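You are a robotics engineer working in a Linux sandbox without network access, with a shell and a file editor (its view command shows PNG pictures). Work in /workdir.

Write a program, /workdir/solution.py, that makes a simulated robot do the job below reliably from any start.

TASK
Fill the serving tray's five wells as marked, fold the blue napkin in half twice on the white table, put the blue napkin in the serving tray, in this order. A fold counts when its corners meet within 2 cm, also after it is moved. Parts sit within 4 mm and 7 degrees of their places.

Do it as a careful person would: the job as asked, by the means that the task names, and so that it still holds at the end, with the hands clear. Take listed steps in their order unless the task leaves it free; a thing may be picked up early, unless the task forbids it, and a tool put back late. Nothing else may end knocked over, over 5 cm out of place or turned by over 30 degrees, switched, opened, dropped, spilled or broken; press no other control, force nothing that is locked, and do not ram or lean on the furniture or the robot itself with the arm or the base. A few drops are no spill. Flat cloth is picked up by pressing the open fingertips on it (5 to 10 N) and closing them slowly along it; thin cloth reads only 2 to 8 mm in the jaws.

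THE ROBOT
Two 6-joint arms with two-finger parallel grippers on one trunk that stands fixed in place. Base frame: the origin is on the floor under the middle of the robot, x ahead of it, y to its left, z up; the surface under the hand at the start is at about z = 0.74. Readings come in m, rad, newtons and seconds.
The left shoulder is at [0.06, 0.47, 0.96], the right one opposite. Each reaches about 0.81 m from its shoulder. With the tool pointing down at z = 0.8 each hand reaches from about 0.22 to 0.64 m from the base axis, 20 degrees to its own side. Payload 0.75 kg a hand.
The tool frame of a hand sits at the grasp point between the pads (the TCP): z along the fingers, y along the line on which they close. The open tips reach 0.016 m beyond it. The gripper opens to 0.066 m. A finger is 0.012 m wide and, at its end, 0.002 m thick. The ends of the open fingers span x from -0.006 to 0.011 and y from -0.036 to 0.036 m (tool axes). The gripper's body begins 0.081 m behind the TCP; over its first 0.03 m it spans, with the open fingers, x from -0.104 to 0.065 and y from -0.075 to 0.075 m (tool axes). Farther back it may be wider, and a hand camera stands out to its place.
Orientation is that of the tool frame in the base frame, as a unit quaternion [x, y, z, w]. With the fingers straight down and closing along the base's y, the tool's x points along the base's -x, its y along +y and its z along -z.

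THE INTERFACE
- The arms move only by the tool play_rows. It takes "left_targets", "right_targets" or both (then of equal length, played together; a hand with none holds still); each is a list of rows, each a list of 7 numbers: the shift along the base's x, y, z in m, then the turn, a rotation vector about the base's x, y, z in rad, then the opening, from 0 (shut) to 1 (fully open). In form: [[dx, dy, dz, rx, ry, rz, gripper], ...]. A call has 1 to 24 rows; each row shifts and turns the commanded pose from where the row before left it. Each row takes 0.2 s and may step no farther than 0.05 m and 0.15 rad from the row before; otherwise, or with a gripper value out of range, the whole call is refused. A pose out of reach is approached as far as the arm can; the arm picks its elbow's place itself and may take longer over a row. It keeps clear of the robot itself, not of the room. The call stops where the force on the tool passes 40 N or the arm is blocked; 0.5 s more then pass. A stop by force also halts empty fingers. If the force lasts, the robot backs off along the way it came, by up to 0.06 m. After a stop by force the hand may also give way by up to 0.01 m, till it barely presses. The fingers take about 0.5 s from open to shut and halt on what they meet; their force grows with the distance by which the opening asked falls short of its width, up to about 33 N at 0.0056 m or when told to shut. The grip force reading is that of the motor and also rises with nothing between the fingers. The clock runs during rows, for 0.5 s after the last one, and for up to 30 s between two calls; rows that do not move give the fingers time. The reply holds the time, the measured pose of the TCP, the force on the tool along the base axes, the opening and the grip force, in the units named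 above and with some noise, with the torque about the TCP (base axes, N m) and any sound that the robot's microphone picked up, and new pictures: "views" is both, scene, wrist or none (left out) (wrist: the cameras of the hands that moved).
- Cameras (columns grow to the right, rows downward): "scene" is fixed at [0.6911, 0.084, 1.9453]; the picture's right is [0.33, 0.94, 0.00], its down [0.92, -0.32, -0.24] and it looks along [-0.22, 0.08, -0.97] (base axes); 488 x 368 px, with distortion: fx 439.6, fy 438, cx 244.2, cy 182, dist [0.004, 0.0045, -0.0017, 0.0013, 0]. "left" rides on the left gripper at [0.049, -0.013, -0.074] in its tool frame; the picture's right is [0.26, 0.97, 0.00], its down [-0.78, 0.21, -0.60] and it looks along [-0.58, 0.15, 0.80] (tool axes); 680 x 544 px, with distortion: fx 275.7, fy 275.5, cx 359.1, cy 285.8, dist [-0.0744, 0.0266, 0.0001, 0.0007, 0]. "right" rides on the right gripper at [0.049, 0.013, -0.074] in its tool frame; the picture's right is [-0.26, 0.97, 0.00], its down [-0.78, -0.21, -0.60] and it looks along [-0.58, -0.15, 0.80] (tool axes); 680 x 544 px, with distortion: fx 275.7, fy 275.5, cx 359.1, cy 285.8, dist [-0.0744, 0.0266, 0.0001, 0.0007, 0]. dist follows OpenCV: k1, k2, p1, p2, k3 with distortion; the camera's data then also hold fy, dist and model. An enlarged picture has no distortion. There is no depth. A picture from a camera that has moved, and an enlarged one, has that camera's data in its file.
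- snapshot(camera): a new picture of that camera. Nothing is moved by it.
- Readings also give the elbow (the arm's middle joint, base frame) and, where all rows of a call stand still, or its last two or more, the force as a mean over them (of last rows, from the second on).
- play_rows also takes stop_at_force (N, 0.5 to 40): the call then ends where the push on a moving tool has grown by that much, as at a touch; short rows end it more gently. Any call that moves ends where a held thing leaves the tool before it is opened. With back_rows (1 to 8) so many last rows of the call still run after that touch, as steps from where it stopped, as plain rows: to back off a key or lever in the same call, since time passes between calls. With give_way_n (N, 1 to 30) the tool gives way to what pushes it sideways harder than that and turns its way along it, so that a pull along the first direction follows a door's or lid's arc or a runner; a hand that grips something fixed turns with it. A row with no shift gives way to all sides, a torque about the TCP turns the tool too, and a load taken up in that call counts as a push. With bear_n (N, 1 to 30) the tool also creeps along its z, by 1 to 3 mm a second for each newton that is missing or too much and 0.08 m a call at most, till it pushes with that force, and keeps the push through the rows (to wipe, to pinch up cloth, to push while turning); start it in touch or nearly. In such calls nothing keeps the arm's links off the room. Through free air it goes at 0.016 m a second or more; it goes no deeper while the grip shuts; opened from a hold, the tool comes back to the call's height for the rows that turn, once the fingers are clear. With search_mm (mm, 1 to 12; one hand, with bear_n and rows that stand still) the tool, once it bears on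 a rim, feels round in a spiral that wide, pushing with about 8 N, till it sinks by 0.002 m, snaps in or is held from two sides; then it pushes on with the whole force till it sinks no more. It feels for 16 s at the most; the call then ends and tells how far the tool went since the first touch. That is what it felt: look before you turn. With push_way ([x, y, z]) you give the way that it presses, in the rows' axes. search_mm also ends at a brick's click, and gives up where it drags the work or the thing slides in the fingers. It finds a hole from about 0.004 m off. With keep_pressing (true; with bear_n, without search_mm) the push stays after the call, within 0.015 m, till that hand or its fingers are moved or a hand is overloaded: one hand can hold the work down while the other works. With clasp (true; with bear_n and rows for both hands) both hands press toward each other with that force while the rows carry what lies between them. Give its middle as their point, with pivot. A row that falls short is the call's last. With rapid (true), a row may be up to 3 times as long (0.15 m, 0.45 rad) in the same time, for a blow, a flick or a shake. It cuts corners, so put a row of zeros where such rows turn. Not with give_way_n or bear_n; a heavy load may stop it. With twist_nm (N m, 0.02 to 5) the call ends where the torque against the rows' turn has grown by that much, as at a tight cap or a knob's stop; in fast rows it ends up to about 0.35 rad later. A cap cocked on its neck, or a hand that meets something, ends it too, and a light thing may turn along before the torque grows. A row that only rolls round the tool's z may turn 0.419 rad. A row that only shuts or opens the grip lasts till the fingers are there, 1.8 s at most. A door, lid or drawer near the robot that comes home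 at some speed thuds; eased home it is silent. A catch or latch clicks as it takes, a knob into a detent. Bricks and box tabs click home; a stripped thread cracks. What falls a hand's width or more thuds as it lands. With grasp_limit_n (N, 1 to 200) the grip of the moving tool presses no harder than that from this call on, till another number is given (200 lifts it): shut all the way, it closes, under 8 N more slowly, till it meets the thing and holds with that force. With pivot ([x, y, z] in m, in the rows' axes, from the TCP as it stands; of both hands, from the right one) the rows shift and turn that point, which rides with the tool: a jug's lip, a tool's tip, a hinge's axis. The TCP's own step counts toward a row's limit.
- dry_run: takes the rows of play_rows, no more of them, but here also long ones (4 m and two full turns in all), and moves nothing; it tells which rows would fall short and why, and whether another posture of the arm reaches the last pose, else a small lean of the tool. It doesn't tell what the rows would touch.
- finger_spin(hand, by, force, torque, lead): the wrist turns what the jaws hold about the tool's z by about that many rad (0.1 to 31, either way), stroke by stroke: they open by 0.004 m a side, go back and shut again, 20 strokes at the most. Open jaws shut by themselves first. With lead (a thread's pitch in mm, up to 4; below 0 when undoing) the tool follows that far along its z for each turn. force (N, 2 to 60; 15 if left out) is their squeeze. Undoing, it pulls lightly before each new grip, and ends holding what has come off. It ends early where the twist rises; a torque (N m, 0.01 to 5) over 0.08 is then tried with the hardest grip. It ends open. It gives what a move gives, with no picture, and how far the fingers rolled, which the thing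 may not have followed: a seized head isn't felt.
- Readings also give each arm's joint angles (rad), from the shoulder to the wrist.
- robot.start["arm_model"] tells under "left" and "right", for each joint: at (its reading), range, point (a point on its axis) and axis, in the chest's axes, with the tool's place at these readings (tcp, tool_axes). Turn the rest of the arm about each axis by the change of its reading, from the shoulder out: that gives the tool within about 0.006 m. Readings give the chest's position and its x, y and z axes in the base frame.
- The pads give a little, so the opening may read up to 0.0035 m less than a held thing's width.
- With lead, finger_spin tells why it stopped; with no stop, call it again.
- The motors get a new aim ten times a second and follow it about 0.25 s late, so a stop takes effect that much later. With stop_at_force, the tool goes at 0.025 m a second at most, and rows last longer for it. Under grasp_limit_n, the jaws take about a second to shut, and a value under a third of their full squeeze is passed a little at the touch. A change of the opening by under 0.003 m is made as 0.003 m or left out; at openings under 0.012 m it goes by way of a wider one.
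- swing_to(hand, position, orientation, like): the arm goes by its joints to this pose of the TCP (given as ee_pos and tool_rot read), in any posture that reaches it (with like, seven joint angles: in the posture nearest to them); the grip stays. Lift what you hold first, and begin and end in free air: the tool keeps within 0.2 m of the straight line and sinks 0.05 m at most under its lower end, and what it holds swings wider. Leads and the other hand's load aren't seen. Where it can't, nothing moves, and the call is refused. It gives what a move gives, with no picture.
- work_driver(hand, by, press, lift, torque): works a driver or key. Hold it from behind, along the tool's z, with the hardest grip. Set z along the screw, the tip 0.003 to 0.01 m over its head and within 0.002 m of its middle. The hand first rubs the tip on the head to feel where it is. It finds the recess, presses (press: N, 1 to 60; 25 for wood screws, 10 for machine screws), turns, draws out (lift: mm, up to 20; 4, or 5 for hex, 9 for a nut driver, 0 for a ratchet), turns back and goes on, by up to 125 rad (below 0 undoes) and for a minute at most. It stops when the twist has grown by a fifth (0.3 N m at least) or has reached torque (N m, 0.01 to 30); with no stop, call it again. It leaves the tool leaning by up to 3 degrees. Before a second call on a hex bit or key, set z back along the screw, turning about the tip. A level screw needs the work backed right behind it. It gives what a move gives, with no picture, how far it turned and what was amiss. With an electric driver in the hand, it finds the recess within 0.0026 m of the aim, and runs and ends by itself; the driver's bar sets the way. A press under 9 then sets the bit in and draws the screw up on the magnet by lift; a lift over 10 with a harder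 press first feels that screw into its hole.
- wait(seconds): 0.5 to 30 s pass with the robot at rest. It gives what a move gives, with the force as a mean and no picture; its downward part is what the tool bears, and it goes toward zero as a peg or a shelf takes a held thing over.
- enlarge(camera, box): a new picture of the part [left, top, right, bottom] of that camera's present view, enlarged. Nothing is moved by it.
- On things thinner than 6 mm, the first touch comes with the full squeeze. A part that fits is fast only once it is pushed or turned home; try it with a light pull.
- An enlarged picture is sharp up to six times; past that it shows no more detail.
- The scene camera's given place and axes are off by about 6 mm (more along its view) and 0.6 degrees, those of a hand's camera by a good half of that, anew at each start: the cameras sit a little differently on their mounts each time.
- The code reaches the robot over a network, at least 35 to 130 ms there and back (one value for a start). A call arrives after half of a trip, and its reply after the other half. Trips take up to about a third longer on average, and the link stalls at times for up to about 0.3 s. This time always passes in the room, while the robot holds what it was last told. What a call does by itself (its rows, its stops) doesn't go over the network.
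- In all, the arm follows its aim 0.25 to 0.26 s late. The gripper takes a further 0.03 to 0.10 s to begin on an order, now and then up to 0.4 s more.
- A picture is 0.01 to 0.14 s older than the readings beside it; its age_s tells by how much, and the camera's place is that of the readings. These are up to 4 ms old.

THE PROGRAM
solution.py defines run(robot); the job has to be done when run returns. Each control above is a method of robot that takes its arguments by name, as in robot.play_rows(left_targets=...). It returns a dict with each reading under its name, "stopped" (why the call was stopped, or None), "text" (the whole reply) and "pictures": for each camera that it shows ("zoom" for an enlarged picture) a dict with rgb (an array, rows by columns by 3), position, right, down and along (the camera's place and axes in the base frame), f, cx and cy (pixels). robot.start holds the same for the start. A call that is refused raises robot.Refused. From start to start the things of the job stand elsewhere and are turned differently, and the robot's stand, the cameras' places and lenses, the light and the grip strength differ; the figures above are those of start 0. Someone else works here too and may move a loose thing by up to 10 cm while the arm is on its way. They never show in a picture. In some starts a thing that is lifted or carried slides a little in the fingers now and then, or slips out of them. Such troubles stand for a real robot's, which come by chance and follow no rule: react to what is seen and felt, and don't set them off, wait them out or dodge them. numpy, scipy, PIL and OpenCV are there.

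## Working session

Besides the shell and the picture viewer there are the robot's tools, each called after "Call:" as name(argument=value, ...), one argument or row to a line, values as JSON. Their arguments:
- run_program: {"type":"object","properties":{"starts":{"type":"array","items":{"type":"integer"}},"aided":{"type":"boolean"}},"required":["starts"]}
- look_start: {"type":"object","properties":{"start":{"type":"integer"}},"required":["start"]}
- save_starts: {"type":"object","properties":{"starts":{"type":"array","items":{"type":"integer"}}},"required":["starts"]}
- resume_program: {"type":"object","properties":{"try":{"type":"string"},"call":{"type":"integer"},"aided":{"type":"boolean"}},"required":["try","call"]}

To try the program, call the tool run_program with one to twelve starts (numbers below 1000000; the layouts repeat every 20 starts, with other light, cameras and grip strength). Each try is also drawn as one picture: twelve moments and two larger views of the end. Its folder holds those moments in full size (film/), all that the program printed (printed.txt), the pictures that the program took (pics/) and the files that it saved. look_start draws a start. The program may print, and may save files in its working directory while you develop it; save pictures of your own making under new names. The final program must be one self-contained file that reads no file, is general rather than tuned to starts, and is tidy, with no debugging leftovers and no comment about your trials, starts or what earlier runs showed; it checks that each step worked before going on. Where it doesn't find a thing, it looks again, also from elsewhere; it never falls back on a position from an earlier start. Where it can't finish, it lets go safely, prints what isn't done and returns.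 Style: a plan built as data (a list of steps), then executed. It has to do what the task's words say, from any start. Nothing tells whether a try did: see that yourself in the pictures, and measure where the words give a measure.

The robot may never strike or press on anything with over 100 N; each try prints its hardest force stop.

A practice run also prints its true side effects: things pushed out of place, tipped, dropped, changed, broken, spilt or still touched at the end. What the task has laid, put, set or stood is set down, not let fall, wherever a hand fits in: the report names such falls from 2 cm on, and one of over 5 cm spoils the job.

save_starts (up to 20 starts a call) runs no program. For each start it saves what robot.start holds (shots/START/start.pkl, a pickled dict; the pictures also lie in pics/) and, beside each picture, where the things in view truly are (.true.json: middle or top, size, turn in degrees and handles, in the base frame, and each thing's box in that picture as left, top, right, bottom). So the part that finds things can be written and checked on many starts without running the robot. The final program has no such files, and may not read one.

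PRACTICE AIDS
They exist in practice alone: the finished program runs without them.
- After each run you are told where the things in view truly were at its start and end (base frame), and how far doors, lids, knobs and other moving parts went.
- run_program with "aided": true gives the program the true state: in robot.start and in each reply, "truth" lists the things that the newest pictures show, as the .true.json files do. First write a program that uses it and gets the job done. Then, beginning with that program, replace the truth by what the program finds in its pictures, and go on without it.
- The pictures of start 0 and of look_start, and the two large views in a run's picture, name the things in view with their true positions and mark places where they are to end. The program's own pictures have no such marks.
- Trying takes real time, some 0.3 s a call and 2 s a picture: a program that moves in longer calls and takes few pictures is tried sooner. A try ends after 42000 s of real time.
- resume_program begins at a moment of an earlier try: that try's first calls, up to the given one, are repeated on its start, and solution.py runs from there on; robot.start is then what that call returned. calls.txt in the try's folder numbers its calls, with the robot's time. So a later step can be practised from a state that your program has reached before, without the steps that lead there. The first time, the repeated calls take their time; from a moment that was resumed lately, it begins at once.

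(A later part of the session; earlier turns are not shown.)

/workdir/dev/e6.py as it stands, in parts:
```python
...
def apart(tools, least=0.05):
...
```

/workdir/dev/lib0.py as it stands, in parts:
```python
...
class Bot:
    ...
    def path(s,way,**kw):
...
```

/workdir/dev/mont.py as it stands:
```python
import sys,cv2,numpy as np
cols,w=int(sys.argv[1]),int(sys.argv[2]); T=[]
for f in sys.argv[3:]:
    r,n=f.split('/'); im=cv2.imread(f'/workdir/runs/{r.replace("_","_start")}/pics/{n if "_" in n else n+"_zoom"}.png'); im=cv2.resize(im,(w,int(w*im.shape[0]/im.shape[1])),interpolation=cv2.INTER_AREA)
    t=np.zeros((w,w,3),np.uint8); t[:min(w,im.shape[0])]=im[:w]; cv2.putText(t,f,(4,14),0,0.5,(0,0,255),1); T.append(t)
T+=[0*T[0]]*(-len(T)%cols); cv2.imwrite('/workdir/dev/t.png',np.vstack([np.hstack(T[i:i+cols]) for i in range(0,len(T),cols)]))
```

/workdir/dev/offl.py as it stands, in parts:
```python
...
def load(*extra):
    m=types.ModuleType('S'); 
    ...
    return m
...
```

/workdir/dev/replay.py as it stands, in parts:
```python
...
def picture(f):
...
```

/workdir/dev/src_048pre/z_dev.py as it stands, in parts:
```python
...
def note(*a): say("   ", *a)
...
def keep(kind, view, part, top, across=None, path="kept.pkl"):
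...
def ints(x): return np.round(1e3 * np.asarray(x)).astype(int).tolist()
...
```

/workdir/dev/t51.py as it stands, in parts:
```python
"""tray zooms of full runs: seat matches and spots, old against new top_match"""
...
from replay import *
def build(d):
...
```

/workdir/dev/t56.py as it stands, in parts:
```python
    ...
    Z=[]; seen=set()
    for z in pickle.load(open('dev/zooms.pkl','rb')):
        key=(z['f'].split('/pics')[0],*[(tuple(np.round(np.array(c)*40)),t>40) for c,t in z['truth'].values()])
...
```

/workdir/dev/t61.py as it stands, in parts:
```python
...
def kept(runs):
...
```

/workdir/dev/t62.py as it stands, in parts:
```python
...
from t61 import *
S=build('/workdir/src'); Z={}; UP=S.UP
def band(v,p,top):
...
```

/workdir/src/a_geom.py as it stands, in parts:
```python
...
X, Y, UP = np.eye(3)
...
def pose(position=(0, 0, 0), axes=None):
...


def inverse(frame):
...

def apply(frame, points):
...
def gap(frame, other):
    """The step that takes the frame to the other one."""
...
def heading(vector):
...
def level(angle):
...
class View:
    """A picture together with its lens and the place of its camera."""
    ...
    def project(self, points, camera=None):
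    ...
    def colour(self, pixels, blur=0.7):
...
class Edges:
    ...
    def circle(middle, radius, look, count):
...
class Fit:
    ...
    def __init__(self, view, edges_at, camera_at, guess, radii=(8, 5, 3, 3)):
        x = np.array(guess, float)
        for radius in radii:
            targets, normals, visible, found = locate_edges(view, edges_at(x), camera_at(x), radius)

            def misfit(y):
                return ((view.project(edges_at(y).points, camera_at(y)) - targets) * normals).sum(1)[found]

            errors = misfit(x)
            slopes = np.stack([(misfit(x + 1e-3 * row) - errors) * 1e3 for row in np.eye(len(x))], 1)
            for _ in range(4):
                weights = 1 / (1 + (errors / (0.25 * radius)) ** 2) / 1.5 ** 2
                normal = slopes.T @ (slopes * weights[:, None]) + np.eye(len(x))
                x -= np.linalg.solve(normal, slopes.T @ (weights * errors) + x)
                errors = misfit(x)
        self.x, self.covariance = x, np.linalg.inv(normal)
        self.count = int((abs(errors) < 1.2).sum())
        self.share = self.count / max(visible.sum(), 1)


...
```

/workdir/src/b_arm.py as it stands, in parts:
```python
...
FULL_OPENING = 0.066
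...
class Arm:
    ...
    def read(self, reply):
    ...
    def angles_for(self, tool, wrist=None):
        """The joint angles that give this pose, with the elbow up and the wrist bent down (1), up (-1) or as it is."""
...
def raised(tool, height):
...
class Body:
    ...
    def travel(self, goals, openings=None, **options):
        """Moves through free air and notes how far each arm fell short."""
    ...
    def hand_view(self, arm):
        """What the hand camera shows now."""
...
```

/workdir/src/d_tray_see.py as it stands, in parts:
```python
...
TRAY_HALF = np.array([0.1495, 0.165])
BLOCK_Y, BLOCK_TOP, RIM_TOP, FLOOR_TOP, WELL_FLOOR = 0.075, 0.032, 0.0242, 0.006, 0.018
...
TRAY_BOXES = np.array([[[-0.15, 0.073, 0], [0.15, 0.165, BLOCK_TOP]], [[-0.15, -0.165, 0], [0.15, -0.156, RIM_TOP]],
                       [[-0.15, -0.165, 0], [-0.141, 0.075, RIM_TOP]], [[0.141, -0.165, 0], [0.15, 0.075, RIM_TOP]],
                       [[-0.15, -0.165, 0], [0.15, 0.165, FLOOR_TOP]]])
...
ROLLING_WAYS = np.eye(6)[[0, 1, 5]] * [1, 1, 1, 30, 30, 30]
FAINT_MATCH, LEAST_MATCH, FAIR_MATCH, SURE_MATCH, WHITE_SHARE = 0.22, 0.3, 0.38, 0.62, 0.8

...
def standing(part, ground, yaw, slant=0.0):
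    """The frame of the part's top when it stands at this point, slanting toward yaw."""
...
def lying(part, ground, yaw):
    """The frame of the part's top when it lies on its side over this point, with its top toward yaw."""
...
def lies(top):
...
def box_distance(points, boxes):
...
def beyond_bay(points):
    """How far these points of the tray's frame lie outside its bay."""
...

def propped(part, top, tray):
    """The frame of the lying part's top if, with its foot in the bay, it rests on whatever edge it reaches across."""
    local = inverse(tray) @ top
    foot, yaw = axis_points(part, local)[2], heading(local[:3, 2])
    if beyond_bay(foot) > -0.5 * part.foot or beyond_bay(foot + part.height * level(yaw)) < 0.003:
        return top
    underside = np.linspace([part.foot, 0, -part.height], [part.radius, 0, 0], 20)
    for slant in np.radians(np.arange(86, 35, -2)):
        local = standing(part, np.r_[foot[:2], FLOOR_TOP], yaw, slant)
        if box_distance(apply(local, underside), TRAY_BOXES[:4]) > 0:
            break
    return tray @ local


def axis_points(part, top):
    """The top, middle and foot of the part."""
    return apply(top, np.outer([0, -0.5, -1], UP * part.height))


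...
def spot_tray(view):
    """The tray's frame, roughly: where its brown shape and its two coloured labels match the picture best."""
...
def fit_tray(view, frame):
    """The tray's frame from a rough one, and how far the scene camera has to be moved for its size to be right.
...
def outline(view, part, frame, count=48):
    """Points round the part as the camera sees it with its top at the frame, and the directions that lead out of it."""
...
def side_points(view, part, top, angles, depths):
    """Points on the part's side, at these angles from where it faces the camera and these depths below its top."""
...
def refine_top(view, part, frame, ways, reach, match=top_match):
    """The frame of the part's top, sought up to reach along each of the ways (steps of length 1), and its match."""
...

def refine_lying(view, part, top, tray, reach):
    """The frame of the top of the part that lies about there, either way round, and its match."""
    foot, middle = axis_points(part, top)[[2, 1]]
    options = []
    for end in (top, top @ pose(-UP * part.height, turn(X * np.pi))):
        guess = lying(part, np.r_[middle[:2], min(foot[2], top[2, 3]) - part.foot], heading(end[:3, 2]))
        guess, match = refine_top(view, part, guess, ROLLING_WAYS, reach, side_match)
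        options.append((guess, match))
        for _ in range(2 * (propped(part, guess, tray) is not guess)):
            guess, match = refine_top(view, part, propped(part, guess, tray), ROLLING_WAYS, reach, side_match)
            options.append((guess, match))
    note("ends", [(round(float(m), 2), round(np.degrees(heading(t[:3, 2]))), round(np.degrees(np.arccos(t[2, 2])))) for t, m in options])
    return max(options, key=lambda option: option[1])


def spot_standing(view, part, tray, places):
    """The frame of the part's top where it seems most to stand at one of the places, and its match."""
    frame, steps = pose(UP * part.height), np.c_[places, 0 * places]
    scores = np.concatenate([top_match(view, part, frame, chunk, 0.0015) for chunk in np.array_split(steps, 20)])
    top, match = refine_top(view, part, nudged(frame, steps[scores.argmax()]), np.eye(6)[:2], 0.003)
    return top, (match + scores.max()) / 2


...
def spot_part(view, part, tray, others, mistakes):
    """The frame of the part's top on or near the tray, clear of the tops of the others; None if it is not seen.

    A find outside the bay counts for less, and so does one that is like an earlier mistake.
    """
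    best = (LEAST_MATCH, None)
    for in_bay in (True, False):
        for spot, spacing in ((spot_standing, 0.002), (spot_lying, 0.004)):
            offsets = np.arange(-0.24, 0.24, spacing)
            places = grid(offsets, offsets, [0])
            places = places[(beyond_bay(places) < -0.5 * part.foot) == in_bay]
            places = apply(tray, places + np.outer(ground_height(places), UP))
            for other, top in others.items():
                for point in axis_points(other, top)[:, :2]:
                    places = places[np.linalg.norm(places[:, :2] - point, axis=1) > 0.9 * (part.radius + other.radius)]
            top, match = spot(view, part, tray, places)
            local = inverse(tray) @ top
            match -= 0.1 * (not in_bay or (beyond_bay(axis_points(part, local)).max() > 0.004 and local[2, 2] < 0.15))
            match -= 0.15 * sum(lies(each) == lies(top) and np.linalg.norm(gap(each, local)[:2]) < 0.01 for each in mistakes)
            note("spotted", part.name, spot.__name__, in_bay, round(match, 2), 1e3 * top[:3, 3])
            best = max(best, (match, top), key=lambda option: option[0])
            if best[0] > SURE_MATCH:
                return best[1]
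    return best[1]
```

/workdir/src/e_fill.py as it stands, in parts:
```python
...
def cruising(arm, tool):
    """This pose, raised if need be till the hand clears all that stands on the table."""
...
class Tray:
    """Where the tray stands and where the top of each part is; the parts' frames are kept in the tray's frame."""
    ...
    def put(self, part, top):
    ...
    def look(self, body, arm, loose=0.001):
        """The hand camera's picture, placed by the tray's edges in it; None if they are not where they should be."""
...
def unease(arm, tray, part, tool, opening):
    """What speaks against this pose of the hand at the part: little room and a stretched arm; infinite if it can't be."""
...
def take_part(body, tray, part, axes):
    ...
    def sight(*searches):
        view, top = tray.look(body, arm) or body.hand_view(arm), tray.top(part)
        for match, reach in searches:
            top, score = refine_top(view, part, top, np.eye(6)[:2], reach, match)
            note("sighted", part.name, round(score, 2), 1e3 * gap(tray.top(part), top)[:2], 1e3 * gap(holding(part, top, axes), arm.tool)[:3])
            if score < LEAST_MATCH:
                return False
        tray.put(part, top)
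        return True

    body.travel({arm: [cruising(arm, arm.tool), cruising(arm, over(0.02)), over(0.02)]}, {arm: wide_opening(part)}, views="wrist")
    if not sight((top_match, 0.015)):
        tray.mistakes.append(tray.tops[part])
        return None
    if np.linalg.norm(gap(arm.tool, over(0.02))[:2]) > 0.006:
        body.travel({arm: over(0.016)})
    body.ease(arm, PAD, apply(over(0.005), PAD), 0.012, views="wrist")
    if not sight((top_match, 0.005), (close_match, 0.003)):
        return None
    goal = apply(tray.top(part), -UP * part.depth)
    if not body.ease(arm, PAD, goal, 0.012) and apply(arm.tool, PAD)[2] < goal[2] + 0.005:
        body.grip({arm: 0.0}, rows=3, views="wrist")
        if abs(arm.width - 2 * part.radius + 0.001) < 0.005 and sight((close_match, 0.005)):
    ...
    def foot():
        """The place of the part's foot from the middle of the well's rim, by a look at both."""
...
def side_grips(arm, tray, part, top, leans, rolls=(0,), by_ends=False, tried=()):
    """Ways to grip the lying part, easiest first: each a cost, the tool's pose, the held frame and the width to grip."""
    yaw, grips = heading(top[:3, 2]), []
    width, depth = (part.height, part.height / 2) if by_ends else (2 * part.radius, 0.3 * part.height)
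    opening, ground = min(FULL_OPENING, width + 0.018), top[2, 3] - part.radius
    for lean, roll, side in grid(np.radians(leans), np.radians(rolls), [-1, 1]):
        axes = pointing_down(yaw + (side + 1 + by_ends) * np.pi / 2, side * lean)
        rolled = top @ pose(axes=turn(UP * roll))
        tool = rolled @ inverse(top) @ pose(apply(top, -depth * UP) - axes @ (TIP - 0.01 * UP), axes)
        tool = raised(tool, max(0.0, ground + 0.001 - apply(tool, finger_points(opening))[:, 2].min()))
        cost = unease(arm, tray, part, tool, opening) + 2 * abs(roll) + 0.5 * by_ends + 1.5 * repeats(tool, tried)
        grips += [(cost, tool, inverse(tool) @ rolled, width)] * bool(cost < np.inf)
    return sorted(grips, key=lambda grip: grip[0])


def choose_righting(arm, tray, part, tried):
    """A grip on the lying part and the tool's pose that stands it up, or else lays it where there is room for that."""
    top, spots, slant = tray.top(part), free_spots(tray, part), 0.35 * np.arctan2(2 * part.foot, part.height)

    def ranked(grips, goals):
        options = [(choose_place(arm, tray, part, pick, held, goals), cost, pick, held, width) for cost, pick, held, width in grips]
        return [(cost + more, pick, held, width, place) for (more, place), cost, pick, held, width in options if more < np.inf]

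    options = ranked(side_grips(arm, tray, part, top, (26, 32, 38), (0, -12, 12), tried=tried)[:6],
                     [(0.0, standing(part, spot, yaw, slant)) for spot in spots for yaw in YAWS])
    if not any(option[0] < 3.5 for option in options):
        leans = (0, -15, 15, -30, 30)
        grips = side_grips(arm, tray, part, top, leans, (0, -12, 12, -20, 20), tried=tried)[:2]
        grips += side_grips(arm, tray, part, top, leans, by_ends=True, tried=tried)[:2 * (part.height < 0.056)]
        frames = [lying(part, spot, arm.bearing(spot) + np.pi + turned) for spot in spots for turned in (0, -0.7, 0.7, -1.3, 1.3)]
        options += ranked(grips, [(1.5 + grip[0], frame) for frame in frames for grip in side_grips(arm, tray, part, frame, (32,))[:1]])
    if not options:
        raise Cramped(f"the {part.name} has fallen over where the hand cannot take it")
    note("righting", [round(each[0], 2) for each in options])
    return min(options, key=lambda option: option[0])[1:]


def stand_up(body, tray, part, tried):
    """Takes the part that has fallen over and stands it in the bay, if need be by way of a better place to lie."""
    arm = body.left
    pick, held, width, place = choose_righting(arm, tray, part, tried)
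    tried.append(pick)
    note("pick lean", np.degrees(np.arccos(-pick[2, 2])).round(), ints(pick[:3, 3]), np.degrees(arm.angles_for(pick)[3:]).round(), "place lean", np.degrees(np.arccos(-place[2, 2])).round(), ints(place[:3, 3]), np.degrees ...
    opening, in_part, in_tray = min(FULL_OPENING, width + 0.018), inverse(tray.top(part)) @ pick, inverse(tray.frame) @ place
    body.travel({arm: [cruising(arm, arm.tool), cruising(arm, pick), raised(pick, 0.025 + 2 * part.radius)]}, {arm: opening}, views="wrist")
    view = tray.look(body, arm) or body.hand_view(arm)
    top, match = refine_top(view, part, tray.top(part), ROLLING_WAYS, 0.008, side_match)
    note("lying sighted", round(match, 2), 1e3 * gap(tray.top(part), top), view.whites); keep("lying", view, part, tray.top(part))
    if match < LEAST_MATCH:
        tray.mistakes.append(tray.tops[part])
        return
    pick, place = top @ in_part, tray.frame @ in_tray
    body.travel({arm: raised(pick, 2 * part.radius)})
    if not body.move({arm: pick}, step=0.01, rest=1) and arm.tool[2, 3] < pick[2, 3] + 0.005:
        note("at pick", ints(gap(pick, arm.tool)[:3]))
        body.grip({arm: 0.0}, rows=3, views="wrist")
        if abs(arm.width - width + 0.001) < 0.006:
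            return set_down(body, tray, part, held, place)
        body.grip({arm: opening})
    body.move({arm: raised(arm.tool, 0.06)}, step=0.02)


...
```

```bash
cd /workdir && python3 - <<'E'
p='src/d_tray_see.py'; s=open(p).read()
a=s.index("def refine_lying"); b=s.index("def spot_standing")
s=s[:a]+'''def cap_contrast(view, part, top):
    """How much a shaker's side just below its top differs from that farther down, as it does at the cap."""
    points = side_points(view, part, top, np.linspace(-0.9, 0.9, 7), (0.0035, 0.006, 0.013, 0.016))
    light = np.log(view.colour(view.project(points))[:, 1] + 8).reshape(7, 2, 2).mean(2)
    return np.median(abs(light[:, 0] - light[:, 1]))


def refine_lying(view, part, top, tray, reach):
    """The frame of the top of the part that lies about there, and its match; its cap or its taper tells its ends apart."""
    ends = axis_points(part, top)
    options = []
    for yaw in heading(top[:3, 2]) + np.array([0, np.pi]):
        guess = lying(part, np.r_[ends[1, :2], ends[:, 2].min() - part.foot], yaw)
        guesses = [refine_top(view, part, guess, ROLLING_WAYS, reach, side_match)]
        if propped(part, guesses[0][0], tray)[2, 2] > 0.15:
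            for _ in range(2):
                guesses.append(refine_top(view, part, propped(part, guesses[-1][0], tray), ROLLING_WAYS, reach, side_match))
        guess, match = max(guesses, key=lambda each: each[1])
        fine, fit = refine_top(view, part, guess, ROLLING_WAYS, 0.003, outline_match)
        options.append((fit if part.wall else cap_contrast(view, part, guess) + cap_contrast(view, part, fine), fine, match))
    note("ends", [(round(float(e), 2), round(float(m), 2), round(np.degrees(heading(t[:3, 2]))), round(np.degrees(np.arccos(t[2, 2])))) for e, t, m in options])
    return max(options, key=lambda option: option[0])[1], max(option[2] for option in options)


'''+s[b:]
open(p,'w').write(s)
p='src/e_fill.py'; s=open(p).read()
a=s.index("def stand_up"); b=s.index("    body.travel({arm: raised(pick, 2 * part.radius)})")
s=s[:a]+'''def stand_up(body, tray, part, tried):
    """Takes the part that has fallen over and stands it in the bay, if need be by way of a better place to lie."""
    arm = body.left
    for _ in range(3):
        pick, held, width, place = choose_righting(arm, tray, part, tried)
        note("pick lean", np.degrees(np.arccos(-pick[2, 2])).round(), ints(pick[:3, 3]), np.degrees(arm.angles_for(pick)[3:]).round(), "place lean", np.degrees(np.arccos(-place[2, 2])).round(), ints(place[:3, 3]), np.degrees(arm.angles_for(place)[3:]).round(), "width", width, "RELAY" * int(lies(place @ held)))
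        opening, in_part = min(FULL_OPENING, width + 0.018), inverse(tray.top(part)) @ pick
        way = [cruising(arm, arm.tool), cruising(arm, pick), raised(pick, 0.025 + 2 * part.radius)]
        body.travel({arm: way}, {arm: opening}, views="wrist")
        view = tray.look(body, arm) or body.hand_view(arm)
        top, match = refine_lying(view, part, tray.top(part), tray.frame, 0.01)
        step = gap(tray.top(part), top); note("lying sighted", round(match, 2), 1e3 * step); keep("lying", view, part, tray.top(part))
        if match < FAIR_MATCH:
            tray.mistakes.append(tray.tops[part])
            return
        tray.put(part, top)
        pick = top @ in_part
        if np.linalg.norm(step[3:]) < 0.2 and unease(arm, tray, part, pick, opening) < np.inf:
            break
    else:
        return
    tried.append(pick)
'''+s[b:]
s=s.replace("opening, ground = min(FULL_OPENING, width + 0.018), top[2, 3] - part.radius","opening, ground = min(FULL_OPENING, width + 0.018), axis_points(part, top)[2, 2] - part.foot")
s=s.replace("""    options = ranked(side_grips(arm, tray, part, top, (26, 32, 38), (0, -12, 12), tried=tried)[:6],""","""    leans = np.array([26, 32, 38]) - 0.7 * np.degrees(np.arcsin(top[2, 2]))
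    options = ranked(side_grips(arm, tray, part, top, leans, (0, -12, 12), tried=tried)[:6],""")
open(p,'w').write(s)
E
export OMP_NUM_THREADS=1 OPENBLAS_NUM_THREADS=1; python3 dev/t55.py 050; time python3 dev/t56.py '049_start(0|18|14|5|11|17)/pics/0[123]|050_start(1|3)/' | cut -c1-200
```

```text
94
29 time [ 6.9 14.1 14.4]
049_start0/pics/019 salt shaker 0.772 54  27   [0.51, 0.5, 0.37, 0.5]
049_start0/pics/019 juice glass 0.786 0  9000   [0.29, 0.23, 0.27, 0.23]
049_start0/pics/035 salt shaker 0.772 54  27   [0.51, 0.5, 0.36, 0.5]
049_start0/pics/035 juice glass 0.786 0  209   [0.31, 0.24, 0.26, 0.23]
049_start11/pics/020 juice glass 0.779 76  215 lies  [0.32, 0.34, 0.23, 0.28]
049_start17/pics/019 juice glass 0.792 41  11 lies  [0.29, 0.45, 0.2, 0.19]
050_start1/pics/021 pepper shaker 0.77 62  24   [0.46, 0.48, 0.7]
050_start1/pics/136 salt shaker 0.773 180  23   [0.6, 0.58, 0.37, 0.34]
050_start1/pics/184 salt shaker 0.76 90  4   [0.64]
050_start3/pics/102 pepper shaker 0.772 53  89   [0.26, 0.35, 0.38, 0.35]
050_start3/pics/123 pepper shaker 0.772 53  89   [0.25, 0.37, 0.4, 0.37]
050_start3/pics/153 pepper shaker 0.772 53  89   [0.25, 0.38, 0.4, 0.38]
salt shaker lying lights [0.31, 0.32, 0.37, 0.46, 0.47, 0.48, 0.48]
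pepper shaker lying lights [0.06, 0.06, 0.09, 0.11]
real	1m38.572s
user	3m8.873s
sys	0m3.363s
```

```bash
cd /workdir && python3 dev/mont.py 2 640 050_1/021 050_1/184 050_3/102 049_0/019; python3 - <<'E'
import cv2,numpy as np
im=cv2.imread('/workdir/dev/t.png'); cv2.imwrite('/workdir/dev/t.png',np.vstack([im[:486],im[640:1126]]))
E
```

```text
(no output)
```

View /workdir/dev/t.png

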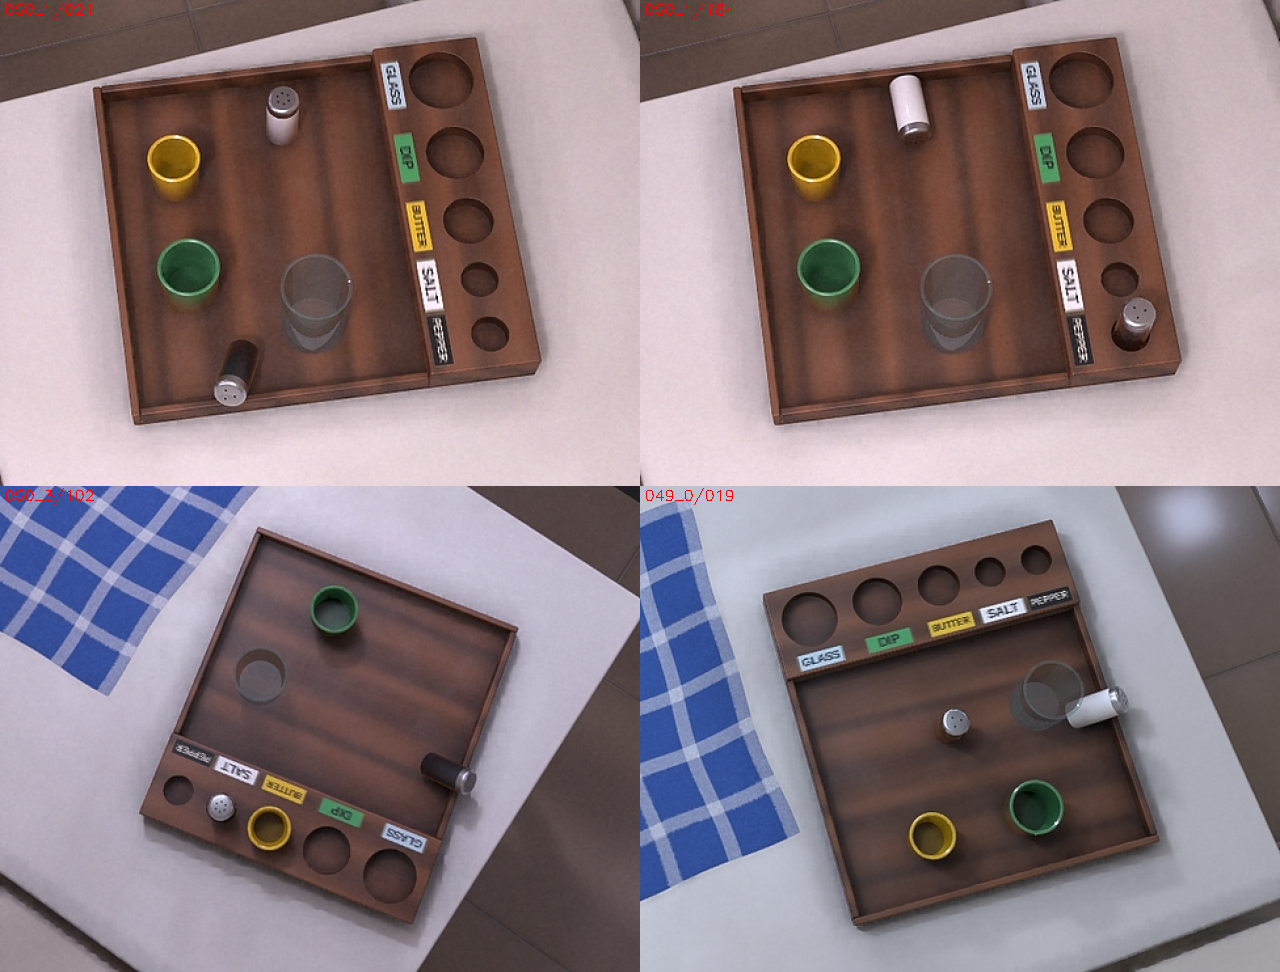

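```bash
cd /workdir && python3 - <<'E'
p='src/d_tray_see.py'; s=open(p).read()
s=s.replace("0.22, 0.3, 0.38, 0.62, 0.8","0.22, 0.3, 0.38, 0.68, 0.8")
s=s.replace("""            match -= 0.1 * (not in_bay or (beyond_bay(axis_points(part, local)).max() > 0.004 and local[2, 2] < 0.15))
""","""            beyond = beyond_bay(axis_points(part, local))
            match -= 0.1 * (beyond.max() > 0.004 if local[2, 2] < 0.15 else beyond[2] > -0.5 * part.foot)
""")
open(p,'w').write(s)
p='src/e_fill.py'; s=open(p).read()
s=s.replace("""    if not sight((top_match, 0.015)):
        tray.mistakes.append(tray.tops[part])
        return None
""","""    if not sight((top_match, 0.015)):
        return None
""")
s=s.replace("""            if score < LEAST_MATCH:
                return False
""","""            if score < LEAST_MATCH:
                tray.mistakes.append(tray.tops[part])
                return False
""")
open(p,'w').write(s)
E
cat > dev/t63.py <<'E'
import sys,time,re; sys.path.insert(0,'/workdir/dev')
from t51 import *
S=build('/workdir/src'); np.set_printoptions(precision=1,suppress=True); Z=pickle.load(open('dev/zooms.pkl','rb'))
for key in sys.argv[1:]:
    z=next(z for z in Z if key.replace('_','_start').replace('/','/pics/') in z['f']); v=S.View(picture(z['f'])); v.camera[:3,3]+=z['shift']; t=S.Tray(); t.frame=z['frame']
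    name=max(z['truth'],key=lambda n:z['truth'][n][1]); p=next(p for p in S.PARTS if p.name==name); print(key,name,z['truth'][name],z['off'])
    others={q:S.pose(np.array(z['truth'][q.name][0])-[*z['off'],-q.height/2]) for q in S.PARTS if q!=p}
    S.note=print; S.spot_part(v,p,t.frame,others,[])
E
python3 dev/t63.py 050_1/021 050_3/102 049_0/019 049_18/019
```

```text
050_1/021 pepper shaker ([0.408, 0.282, 0.77], 62) [-0.  0.]
spotted pepper shaker spot_standing True 0.46 [502.3 454.1 799.5]
ends [(0.99, 0.54, -122, 60), (0.71, 0.3, 54, 90)]
ends [(1.64, 0.56, -122, 62), (0.74, 0.33, 54, 90)]
spotted pepper shaker spot_lying True 0.48 [398.6 252.5 782.6]
spotted pepper shaker spot_standing False 0.7 [399.7 251.4 793.5]
050_3/102 pepper shaker ([0.537, 0.502, 0.772], 53) [0. 0.]
spotted pepper shaker spot_standing True 0.26 [447.8 210.8 799.5]
ends [(0.93, 0.53, 98, 90), (0.74, 0.33, -78, 90)]
ends [(1.54, 0.52, 94, 54), (1.0, 0.35, -84, 90)]
spotted pepper shaker spot_lying True 0.35 [527.5 520.3 759. ]
spotted pepper shaker spot_standing False 0.38 [619.  476.2 825.5]
ends [(1.56, 0.53, 94, 54), (0.31, 0.33, -82, 90)]
ends [(1.59, 0.53, 94, 54), (0.39, 0.31, -75, 90)]
spotted pepper shaker spot_lying False 0.45 [531.1 514.3 788. ]
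049_0/019 salt shaker ([0.607, 0.468, 0.772], 54) [0. 0.]
spotted salt shaker spot_standing True 0.41 [598.8 458.7 799.5]
ends [(0.26, 0.66, -90, 90), (0.74, 0.68, 90, 90)]
ends [(0.74, 0.68, 90, 90), (0.26, 0.66, -90, 90)]
spotted salt shaker spot_lying True 0.5 [596.4 488.  759. ]
spotted salt shaker spot_standing False 0.37 [472.9 227.3 825.5]
ends [(0.75, 0.68, 90, 90), (0.27, 0.66, -90, 90)]
ends [(0.27, 0.66, -90, 90), (0.75, 0.68, 90, 90)]
spotted salt shaker spot_lying False 0.5 [596.4 488.  759. ]
049_18/019 salt shaker ([0.522, 0.225, 0.77], 63) [-0.  0.]
spotted salt shaker spot_standing True 0.57 [546.8 227.7 799.5]
ends [(1.19, 0.79, -117, 64), (0.19, 0.72, 54, 90)]
ends [(0.19, 0.72, 54, 90), (1.19, 0.79, -117, 64)]
spotted salt shaker spot_lying True 0.71 [521.8 200.5 781.1]
```

```bash
cd /workdir && python3 - <<'E'
p='src/d_tray_see.py'; s=open(p).read()
s=s.replace("""    frame, steps = pose(UP * part.height), np.c_[places, 0 * places]
""","""    off_rim = abs((abs(apply(inverse(tray), places)[:, :2]) - TRAY_HALF).max(1) + 0.0045) > 0.0045 + 0.7 * part.foot
    frame, steps = pose(UP * part.height), np.c_[places, 0 * places][off_rim]
""")
s=s.replace("""        if propped(part, guesses[0][0], tray)[2, 2] > 0.15:
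            for _ in range(2):
                guesses.append(refine_top(view, part, propped(part, guesses[-1][0], tray), ROLLING_WAYS, reach, side_match))
""","""        guess = propped(part, guesses[0][0] @ pose(0.012 * UP), tray)
        for _ in range(3):
            if guess[2, 2] > 0.15:
                guesses.append(refine_top(view, part, guess, ROLLING_WAYS, reach, side_match))
                guess = propped(part, guesses[-1][0], tray)
""")
s=s.replace("""    if beyond_bay(foot) > -0.5 * part.foot or beyond_bay(foot + part.height * level(yaw)) < 0.003:
        return top
""","""    if beyond_bay(foot) > -0.5 * part.foot:
        return lying(part, axis_points(part, top)[1], heading(top[:3, 2]))
""").replace("np.arange(86, 35, -2)","np.arange(88, 35, -2)")
s=s.replace("return lying(part, axis_points(part, top)[1], heading(top[:3, 2]))","return tray @ standing(part, np.r_[foot[:2], 0.0], yaw, np.pi / 2)")
open(p,'w').write(s)
E
python3 dev/t63.py 050_1/021 050_3/102 049_0/019 049_18/019 049_14/035 049_5/019| cut -c1-110
```

```text
050_1/021 pepper shaker ([0.408, 0.282, 0.77], 62) [-0.  0.]
spotted pepper shaker spot_standing True 0.46 [502.3 454.1 799.5]
ends [(0.8, 0.63, -115, 42), (0.71, 0.3, 54, 90)]
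ends [(1.54, 0.56, -121, 60), (0.74, 0.33, 54, 90)]
spotted pepper shaker spot_lying True 0.55 [399.3 250.6 794.5]
spotted pepper shaker spot_standing False 0.37 [595.6 444.5 825.5]
ends [(0.04, 0.49, 173, 90), (0.03, 0.41, -3, 90)]
ends [(0.05, 0.52, 173, 90), (0.02, 0.42, 0, 90)]
spotted pepper shaker spot_lying False 0.34 [469.  556.6 753. ]
050_3/102 pepper shaker ([0.537, 0.502, 0.772], 53) [0. 0.]
spotted pepper shaker spot_standing True 0.26 [447.8 210.8 799.5]
ends [(0.93, 0.53, 98, 90), (0.74, 0.33, -78, 90)]
ends [(0.94, 0.52, 98, 90), (1.0, 0.35, -84, 90)]
spotted pepper shaker spot_lying True 0.35 [527.5 520.3 759. ]
spotted pepper shaker spot_standing False 0.38 [619.  476.2 825.5]
ends [(0.84, 0.53, 98, 90), (0.31, 0.33, -82, 90)]
ends [(0.85, 0.53, 92, 44), (0.39, 0.31, -75, 90)]
spotted pepper shaker spot_lying False 0.45 [531.9 510.5 793.5]
049_0/019 salt shaker ([0.607, 0.468, 0.772], 54) [0. 0.]
spotted salt shaker spot_standing True 0.4 [599.4 441.7 799.5]
ends [(0.26, 0.66, -90, 90), (0.74, 0.68, 90, 90)]
ends [(0.74, 0.68, 90, 90), (0.26, 0.66, -90, 90)]
spotted salt shaker spot_lying True 0.5 [596.4 488.  759. ]
spotted salt shaker spot_standing False 0.37 [472.9 227.3 825.5]
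ends [(0.75, 0.68, 90, 90), (0.27, 0.66, -90, 90)]
ends [(0.27, 0.66, -90, 90), (0.75, 0.68, 90, 90)]
spotted salt shaker spot_lying False 0.5 [596.4 488.  759. ]
049_18/019 salt shaker ([0.522, 0.225, 0.77], 63) [-0.  0.]
spotted salt shaker spot_standing True 0.57 [546.8 227.7 799.5]
ends [(1.17, 0.79, -116, 62), (0.19, 0.72, 54, 90)]
ends [(0.19, 0.72, 54, 90), (1.17, 0.79, -116, 62)]
spotted salt shaker spot_lying True 0.71 [522.3 200.7 782.6]
049_14/035 juice glass ([0.482, 0.392, 0.773], 88) [0. 0.]
spotted juice glass spot_standing True 0.32 [528.6 504.7 826. ]
ends [(0.3, 0.75, -51, 87), (0.23, 0.73, 130, 87)]
ends [(0.23, 0.73, 130, 87), (0.3, 0.75, -51, 87)]
spotted juice glass spot_lying True 0.57 [500.3 353.1 774. ]
spotted juice glass spot_standing False 0.21 [628.3 252.3 852. ]
ends [(0.46, 0.46, 95, 87), (0.45, 0.4, -80, 87)]
ends [(0.45, 0.38, -3, 87), (0.43, 0.37, -176, 87)]
spotted juice glass spot_lying False 0.18 [408.1 266.4 789. ]
049_5/019 juice glass ([0.448, 0.509, 0.781], 72) [-0. -0.]
spotted juice glass spot_standing True 0.28 [441.  468.3 826. ]
ends [(0.31, 0.57, 99, 70), (0.24, 0.51, -78, 87)]
ends [(0.31, 0.57, 98, 68), (0.24, 0.51, -78, 87)]
spotted juice glass spot_lying True 0.39 [451.3 559.9 798.7]
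spotted juice glass spot_standing False 0.2 [409.5 544.1 852. ]
ends [(0.33, 0.51, 87, 87), (0.34, 0.48, -101, 87)]
ends [(0.34, 0.48, -101, 87), (0.32, 0.51, 87, 87)]
spotted juice glass spot_lying False 0.23 [298.4 491.9 768. ]
```

```bash
cd /workdir && python3 - <<'E'
p='src/d_tray_see.py'; s=open(p).read()
a=s.index("        guesses = [refine_top(view, part, guess, ROLLING_WAYS, reach, side_match)]"); b=s.index("        fine, fit = refine_top")
s=s[:a]+'''        for _ in range(4):
            guess, match = refine_top(view, part, guess, ROLLING_WAYS, reach, side_match)
            resting = propped(part, guess, tray)
            if abs(resting[2, 2] - guess[2, 2]) < 0.06:
                break
            guess = resting
'''+s[b:]
a=s.index("def propped"); b=s.index("def axis_points")
s=s[:a]+'''def propped(part, top, tray):
    """The frame of the lying part's top if, with its foot in the bay, it rests on whatever edge it reaches across."""
    local = inverse(tray) @ top
    foot, yaw = axis_points(part, local)[2], heading(local[:3, 2])
    if beyond_bay(foot) > -0.5 * part.foot:
        return top
    underside = np.linspace([part.foot, 0, -part.height], [part.radius, 0, -0.004], 20)
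    for slant in np.arange(np.arctan2(part.height, part.radius - part.foot), 0.6, -0.035):
        local = standing(part, np.r_[foot[:2], FLOOR_TOP], yaw, slant)
        if box_distance(apply(local, underside), TRAY_BOXES[:4]) > 0:
            break
    return tray @ local


'''+s[b:]
open(p,'w').write(s)
E
python3 dev/t63.py 050_1/021 050_3/102 049_0/019 049_18/019 049_11/020 049_5/019 050_1/184| cut -c1-110 | grep -v False
```

```text
050_1/021 pepper shaker ([0.408, 0.282, 0.77], 62) [-0.  0.]
spotted pepper shaker spot_standing True 0.46 [502.3 454.1 799.5]
ends [(1.54, 0.56, -121, 60), (0.71, 0.3, 54, 90)]
ends [(1.64, 0.56, -122, 62), (0.74, 0.33, 54, 90)]
spotted pepper shaker spot_lying True 0.48 [398.9 252.3 784.1]
ends [(0.04, 0.49, 173, 90), (0.03, 0.41, -3, 90)]
ends [(0.05, 0.52, 173, 90), (0.02, 0.42, 0, 90)]
050_3/102 pepper shaker ([0.537, 0.502, 0.772], 53) [0. 0.]
spotted pepper shaker spot_standing True 0.26 [447.8 210.8 799.5]
ends [(1.65, 0.53, 94, 56), (0.74, 0.33, -78, 90)]
ends [(1.62, 0.52, 94, 56), (1.0, 0.35, -84, 90)]
spotted pepper shaker spot_lying True 0.45 [531.  514.9 786.8]
ends [(1.65, 0.53, 94, 56), (0.31, 0.33, -82, 90)]
ends [(1.69, 0.52, 94, 56), (0.39, 0.31, -75, 90)]
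049_0/019 salt shaker ([0.607, 0.468, 0.772], 54) [0. 0.]
spotted salt shaker spot_standing True 0.4 [599.4 441.7 799.5]
ends [(0.26, 0.66, -90, 90), (0.68, 0.65, 86, 56)]
ends [(0.68, 0.65, 86, 56), (0.26, 0.66, -90, 90)]
spotted salt shaker spot_lying True 0.58 [598.8 479.5 786.8]
ends [(0.68, 0.65, 86, 56), (0.27, 0.66, -90, 90)]
ends [(0.27, 0.66, -90, 90), (0.68, 0.65, 86, 56)]
049_18/019 salt shaker ([0.522, 0.225, 0.77], 63) [-0.  0.]
spotted salt shaker spot_standing True 0.57 [546.8 227.7 799.5]
ends [(1.19, 0.79, -118, 66), (0.19, 0.72, 54, 90)]
ends [(0.19, 0.72, 54, 90), (1.19, 0.79, -118, 66)]
spotted salt shaker spot_lying True 0.71 [521.3 200.7 779.7]
049_11/020 juice glass ([0.503, 0.487, 0.779], 76) [-0. -0.]
spotted juice glass spot_standing True 0.32 [470.4 291.  826. ]
ends [(0.22, 0.47, 116, 87), (0.21, 0.45, -57, 87)]
ends [(0.46, 0.51, -1, 87), (0.45, 0.52, 171, 87)]
spotted juice glass spot_lying True 0.34 [528.5 284.  774. ]
ends [(0.5, 0.56, -1, 87), (0.43, 0.52, 173, 87)]
ends [(0.3, 0.48, -177, 87), (0.23, 0.41, 9, 87)]
049_5/019 juice glass ([0.448, 0.509, 0.781], 72) [-0. -0.]
spotted juice glass spot_standing True 0.28 [441.  468.3 826. ]
ends [(0.31, 0.57, 99, 69), (0.24, 0.51, -78, 87)]
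ends [(0.31, 0.57, 99, 69), (0.24, 0.51, -78, 87)]
spotted juice glass spot_lying True 0.39 [450.9 560.7 797. ]
ends [(0.33, 0.51, 87, 87), (0.34, 0.48, -101, 87)]
ends [(0.34, 0.48, -101, 87), (0.32, 0.51, 87, 87)]
050_1/184 salt shaker ([0.5, 0.507, 0.76], 90) [-0.  0.]
spotted salt shaker spot_standing True 0.64 [500.8 495.3 799.5]
ends [(1.14, 0.75, -96, 90), (0.28, 0.75, 84, 90)]
ends [(2.2, 0.77, 85, 66), (1.13, 0.75, -96, 90)]
spotted salt shaker spot_lying True 0.69 [507.5 525.6 779.7]
```

```bash
cd /workdir && cat > dev/t62.py <<'E'
import sys; sys.path.insert(0,'/workdir/dev')
from t61 import *
S=build('/workdir/src'); Z={}; UP=S.UP
for k in sorted(kept(sys.argv[1].split(',')),key=lambda k:k['part']):
    if k['truth']['tilt']>100: continue
    p=next(p for p in S.PARTS if p.name==k['part']); v=view(S,k); L=[]; S.note=lambda *a:L.append(a)
    z=S.View(picture(k['zoom'])); n=int(os.path.basename(k['zoom'])[:3]); fr=S.fit_tray(z,S.spot_tray(S.View(picture(k['zoom'][:-12]+f'{n-1:03d}_scene.png'))))
    top,m=S.refine_lying(v,p,k['top'],fr[0],0.01); e=L[-1][1]
    if (top[:3,2]@k['top'][:3,2]<0)!=(k['tilts'][-1]>150) or top[2,2]>0.15 or min(e[0][0],e[1][0])>0.8*max(e[0][0],e[1][0]): print(k['tag'][4:],p.name[:4],'FLIP'*(k['tilts'][-1]>150),k['truth']['tilt'],e)
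E
python3 dev/t62.py 050
```

```text
6/128 butt FLIP 86 [(0.61, 0.83, -92, 85), (0.74, 0.85, 95, 85)]
2/72 dip   87 [(0.59, 0.8, 14, 86), (0.48, 0.69, -164, 86)]
14/49 pepp  90 [(0.19, 0.56, -149, 90), (0.5, 0.57, 31, 90)]
1/175 salt  90 [(1.27, 0.69, -94, 90), (1.03, 0.66, 85, 90)]
```

```bash
cd /workdir && cat > dev/t64.py <<'E'
import sys; sys.path.insert(0,'/workdir/dev')
from t61 import *
S=build('/workdir/src'); T=[]
for k in kept([sys.argv[1]]):
    if k['tag'][4:] not in sys.argv[2].split(','): continue
    p=next(p for p in S.PARTS if p.name==k['part']); v=view(S,k); top,m=S.refine_lying(v,p,k['top'],S.pose([5,5,0]),0.01); im=cv2.resize(cv2.imread(k['f']),None,fx=2,fy=2)
    for t,c in ((k['top'],(0,255,0)),(top,(0,0,255))):
        for q in v.project(np.r_[S.outline(v,p,t)[0],[t[:3,3]]]): cv2.circle(im,(2*q+0.5).astype(int),1,c,-1)
    x,y=(2*v.project(S.axis_points(p,top)[1])).astype(int); im=cv2.copyMakeBorder(im,200,200,200,200,0); T.append(im[y:y+400,x:x+400])
cv2.imwrite('dev/t.png',np.hstack(T))
E
python3 dev/t64.py 050 14/49,1/175,4/20
```

```text
(no output)
```

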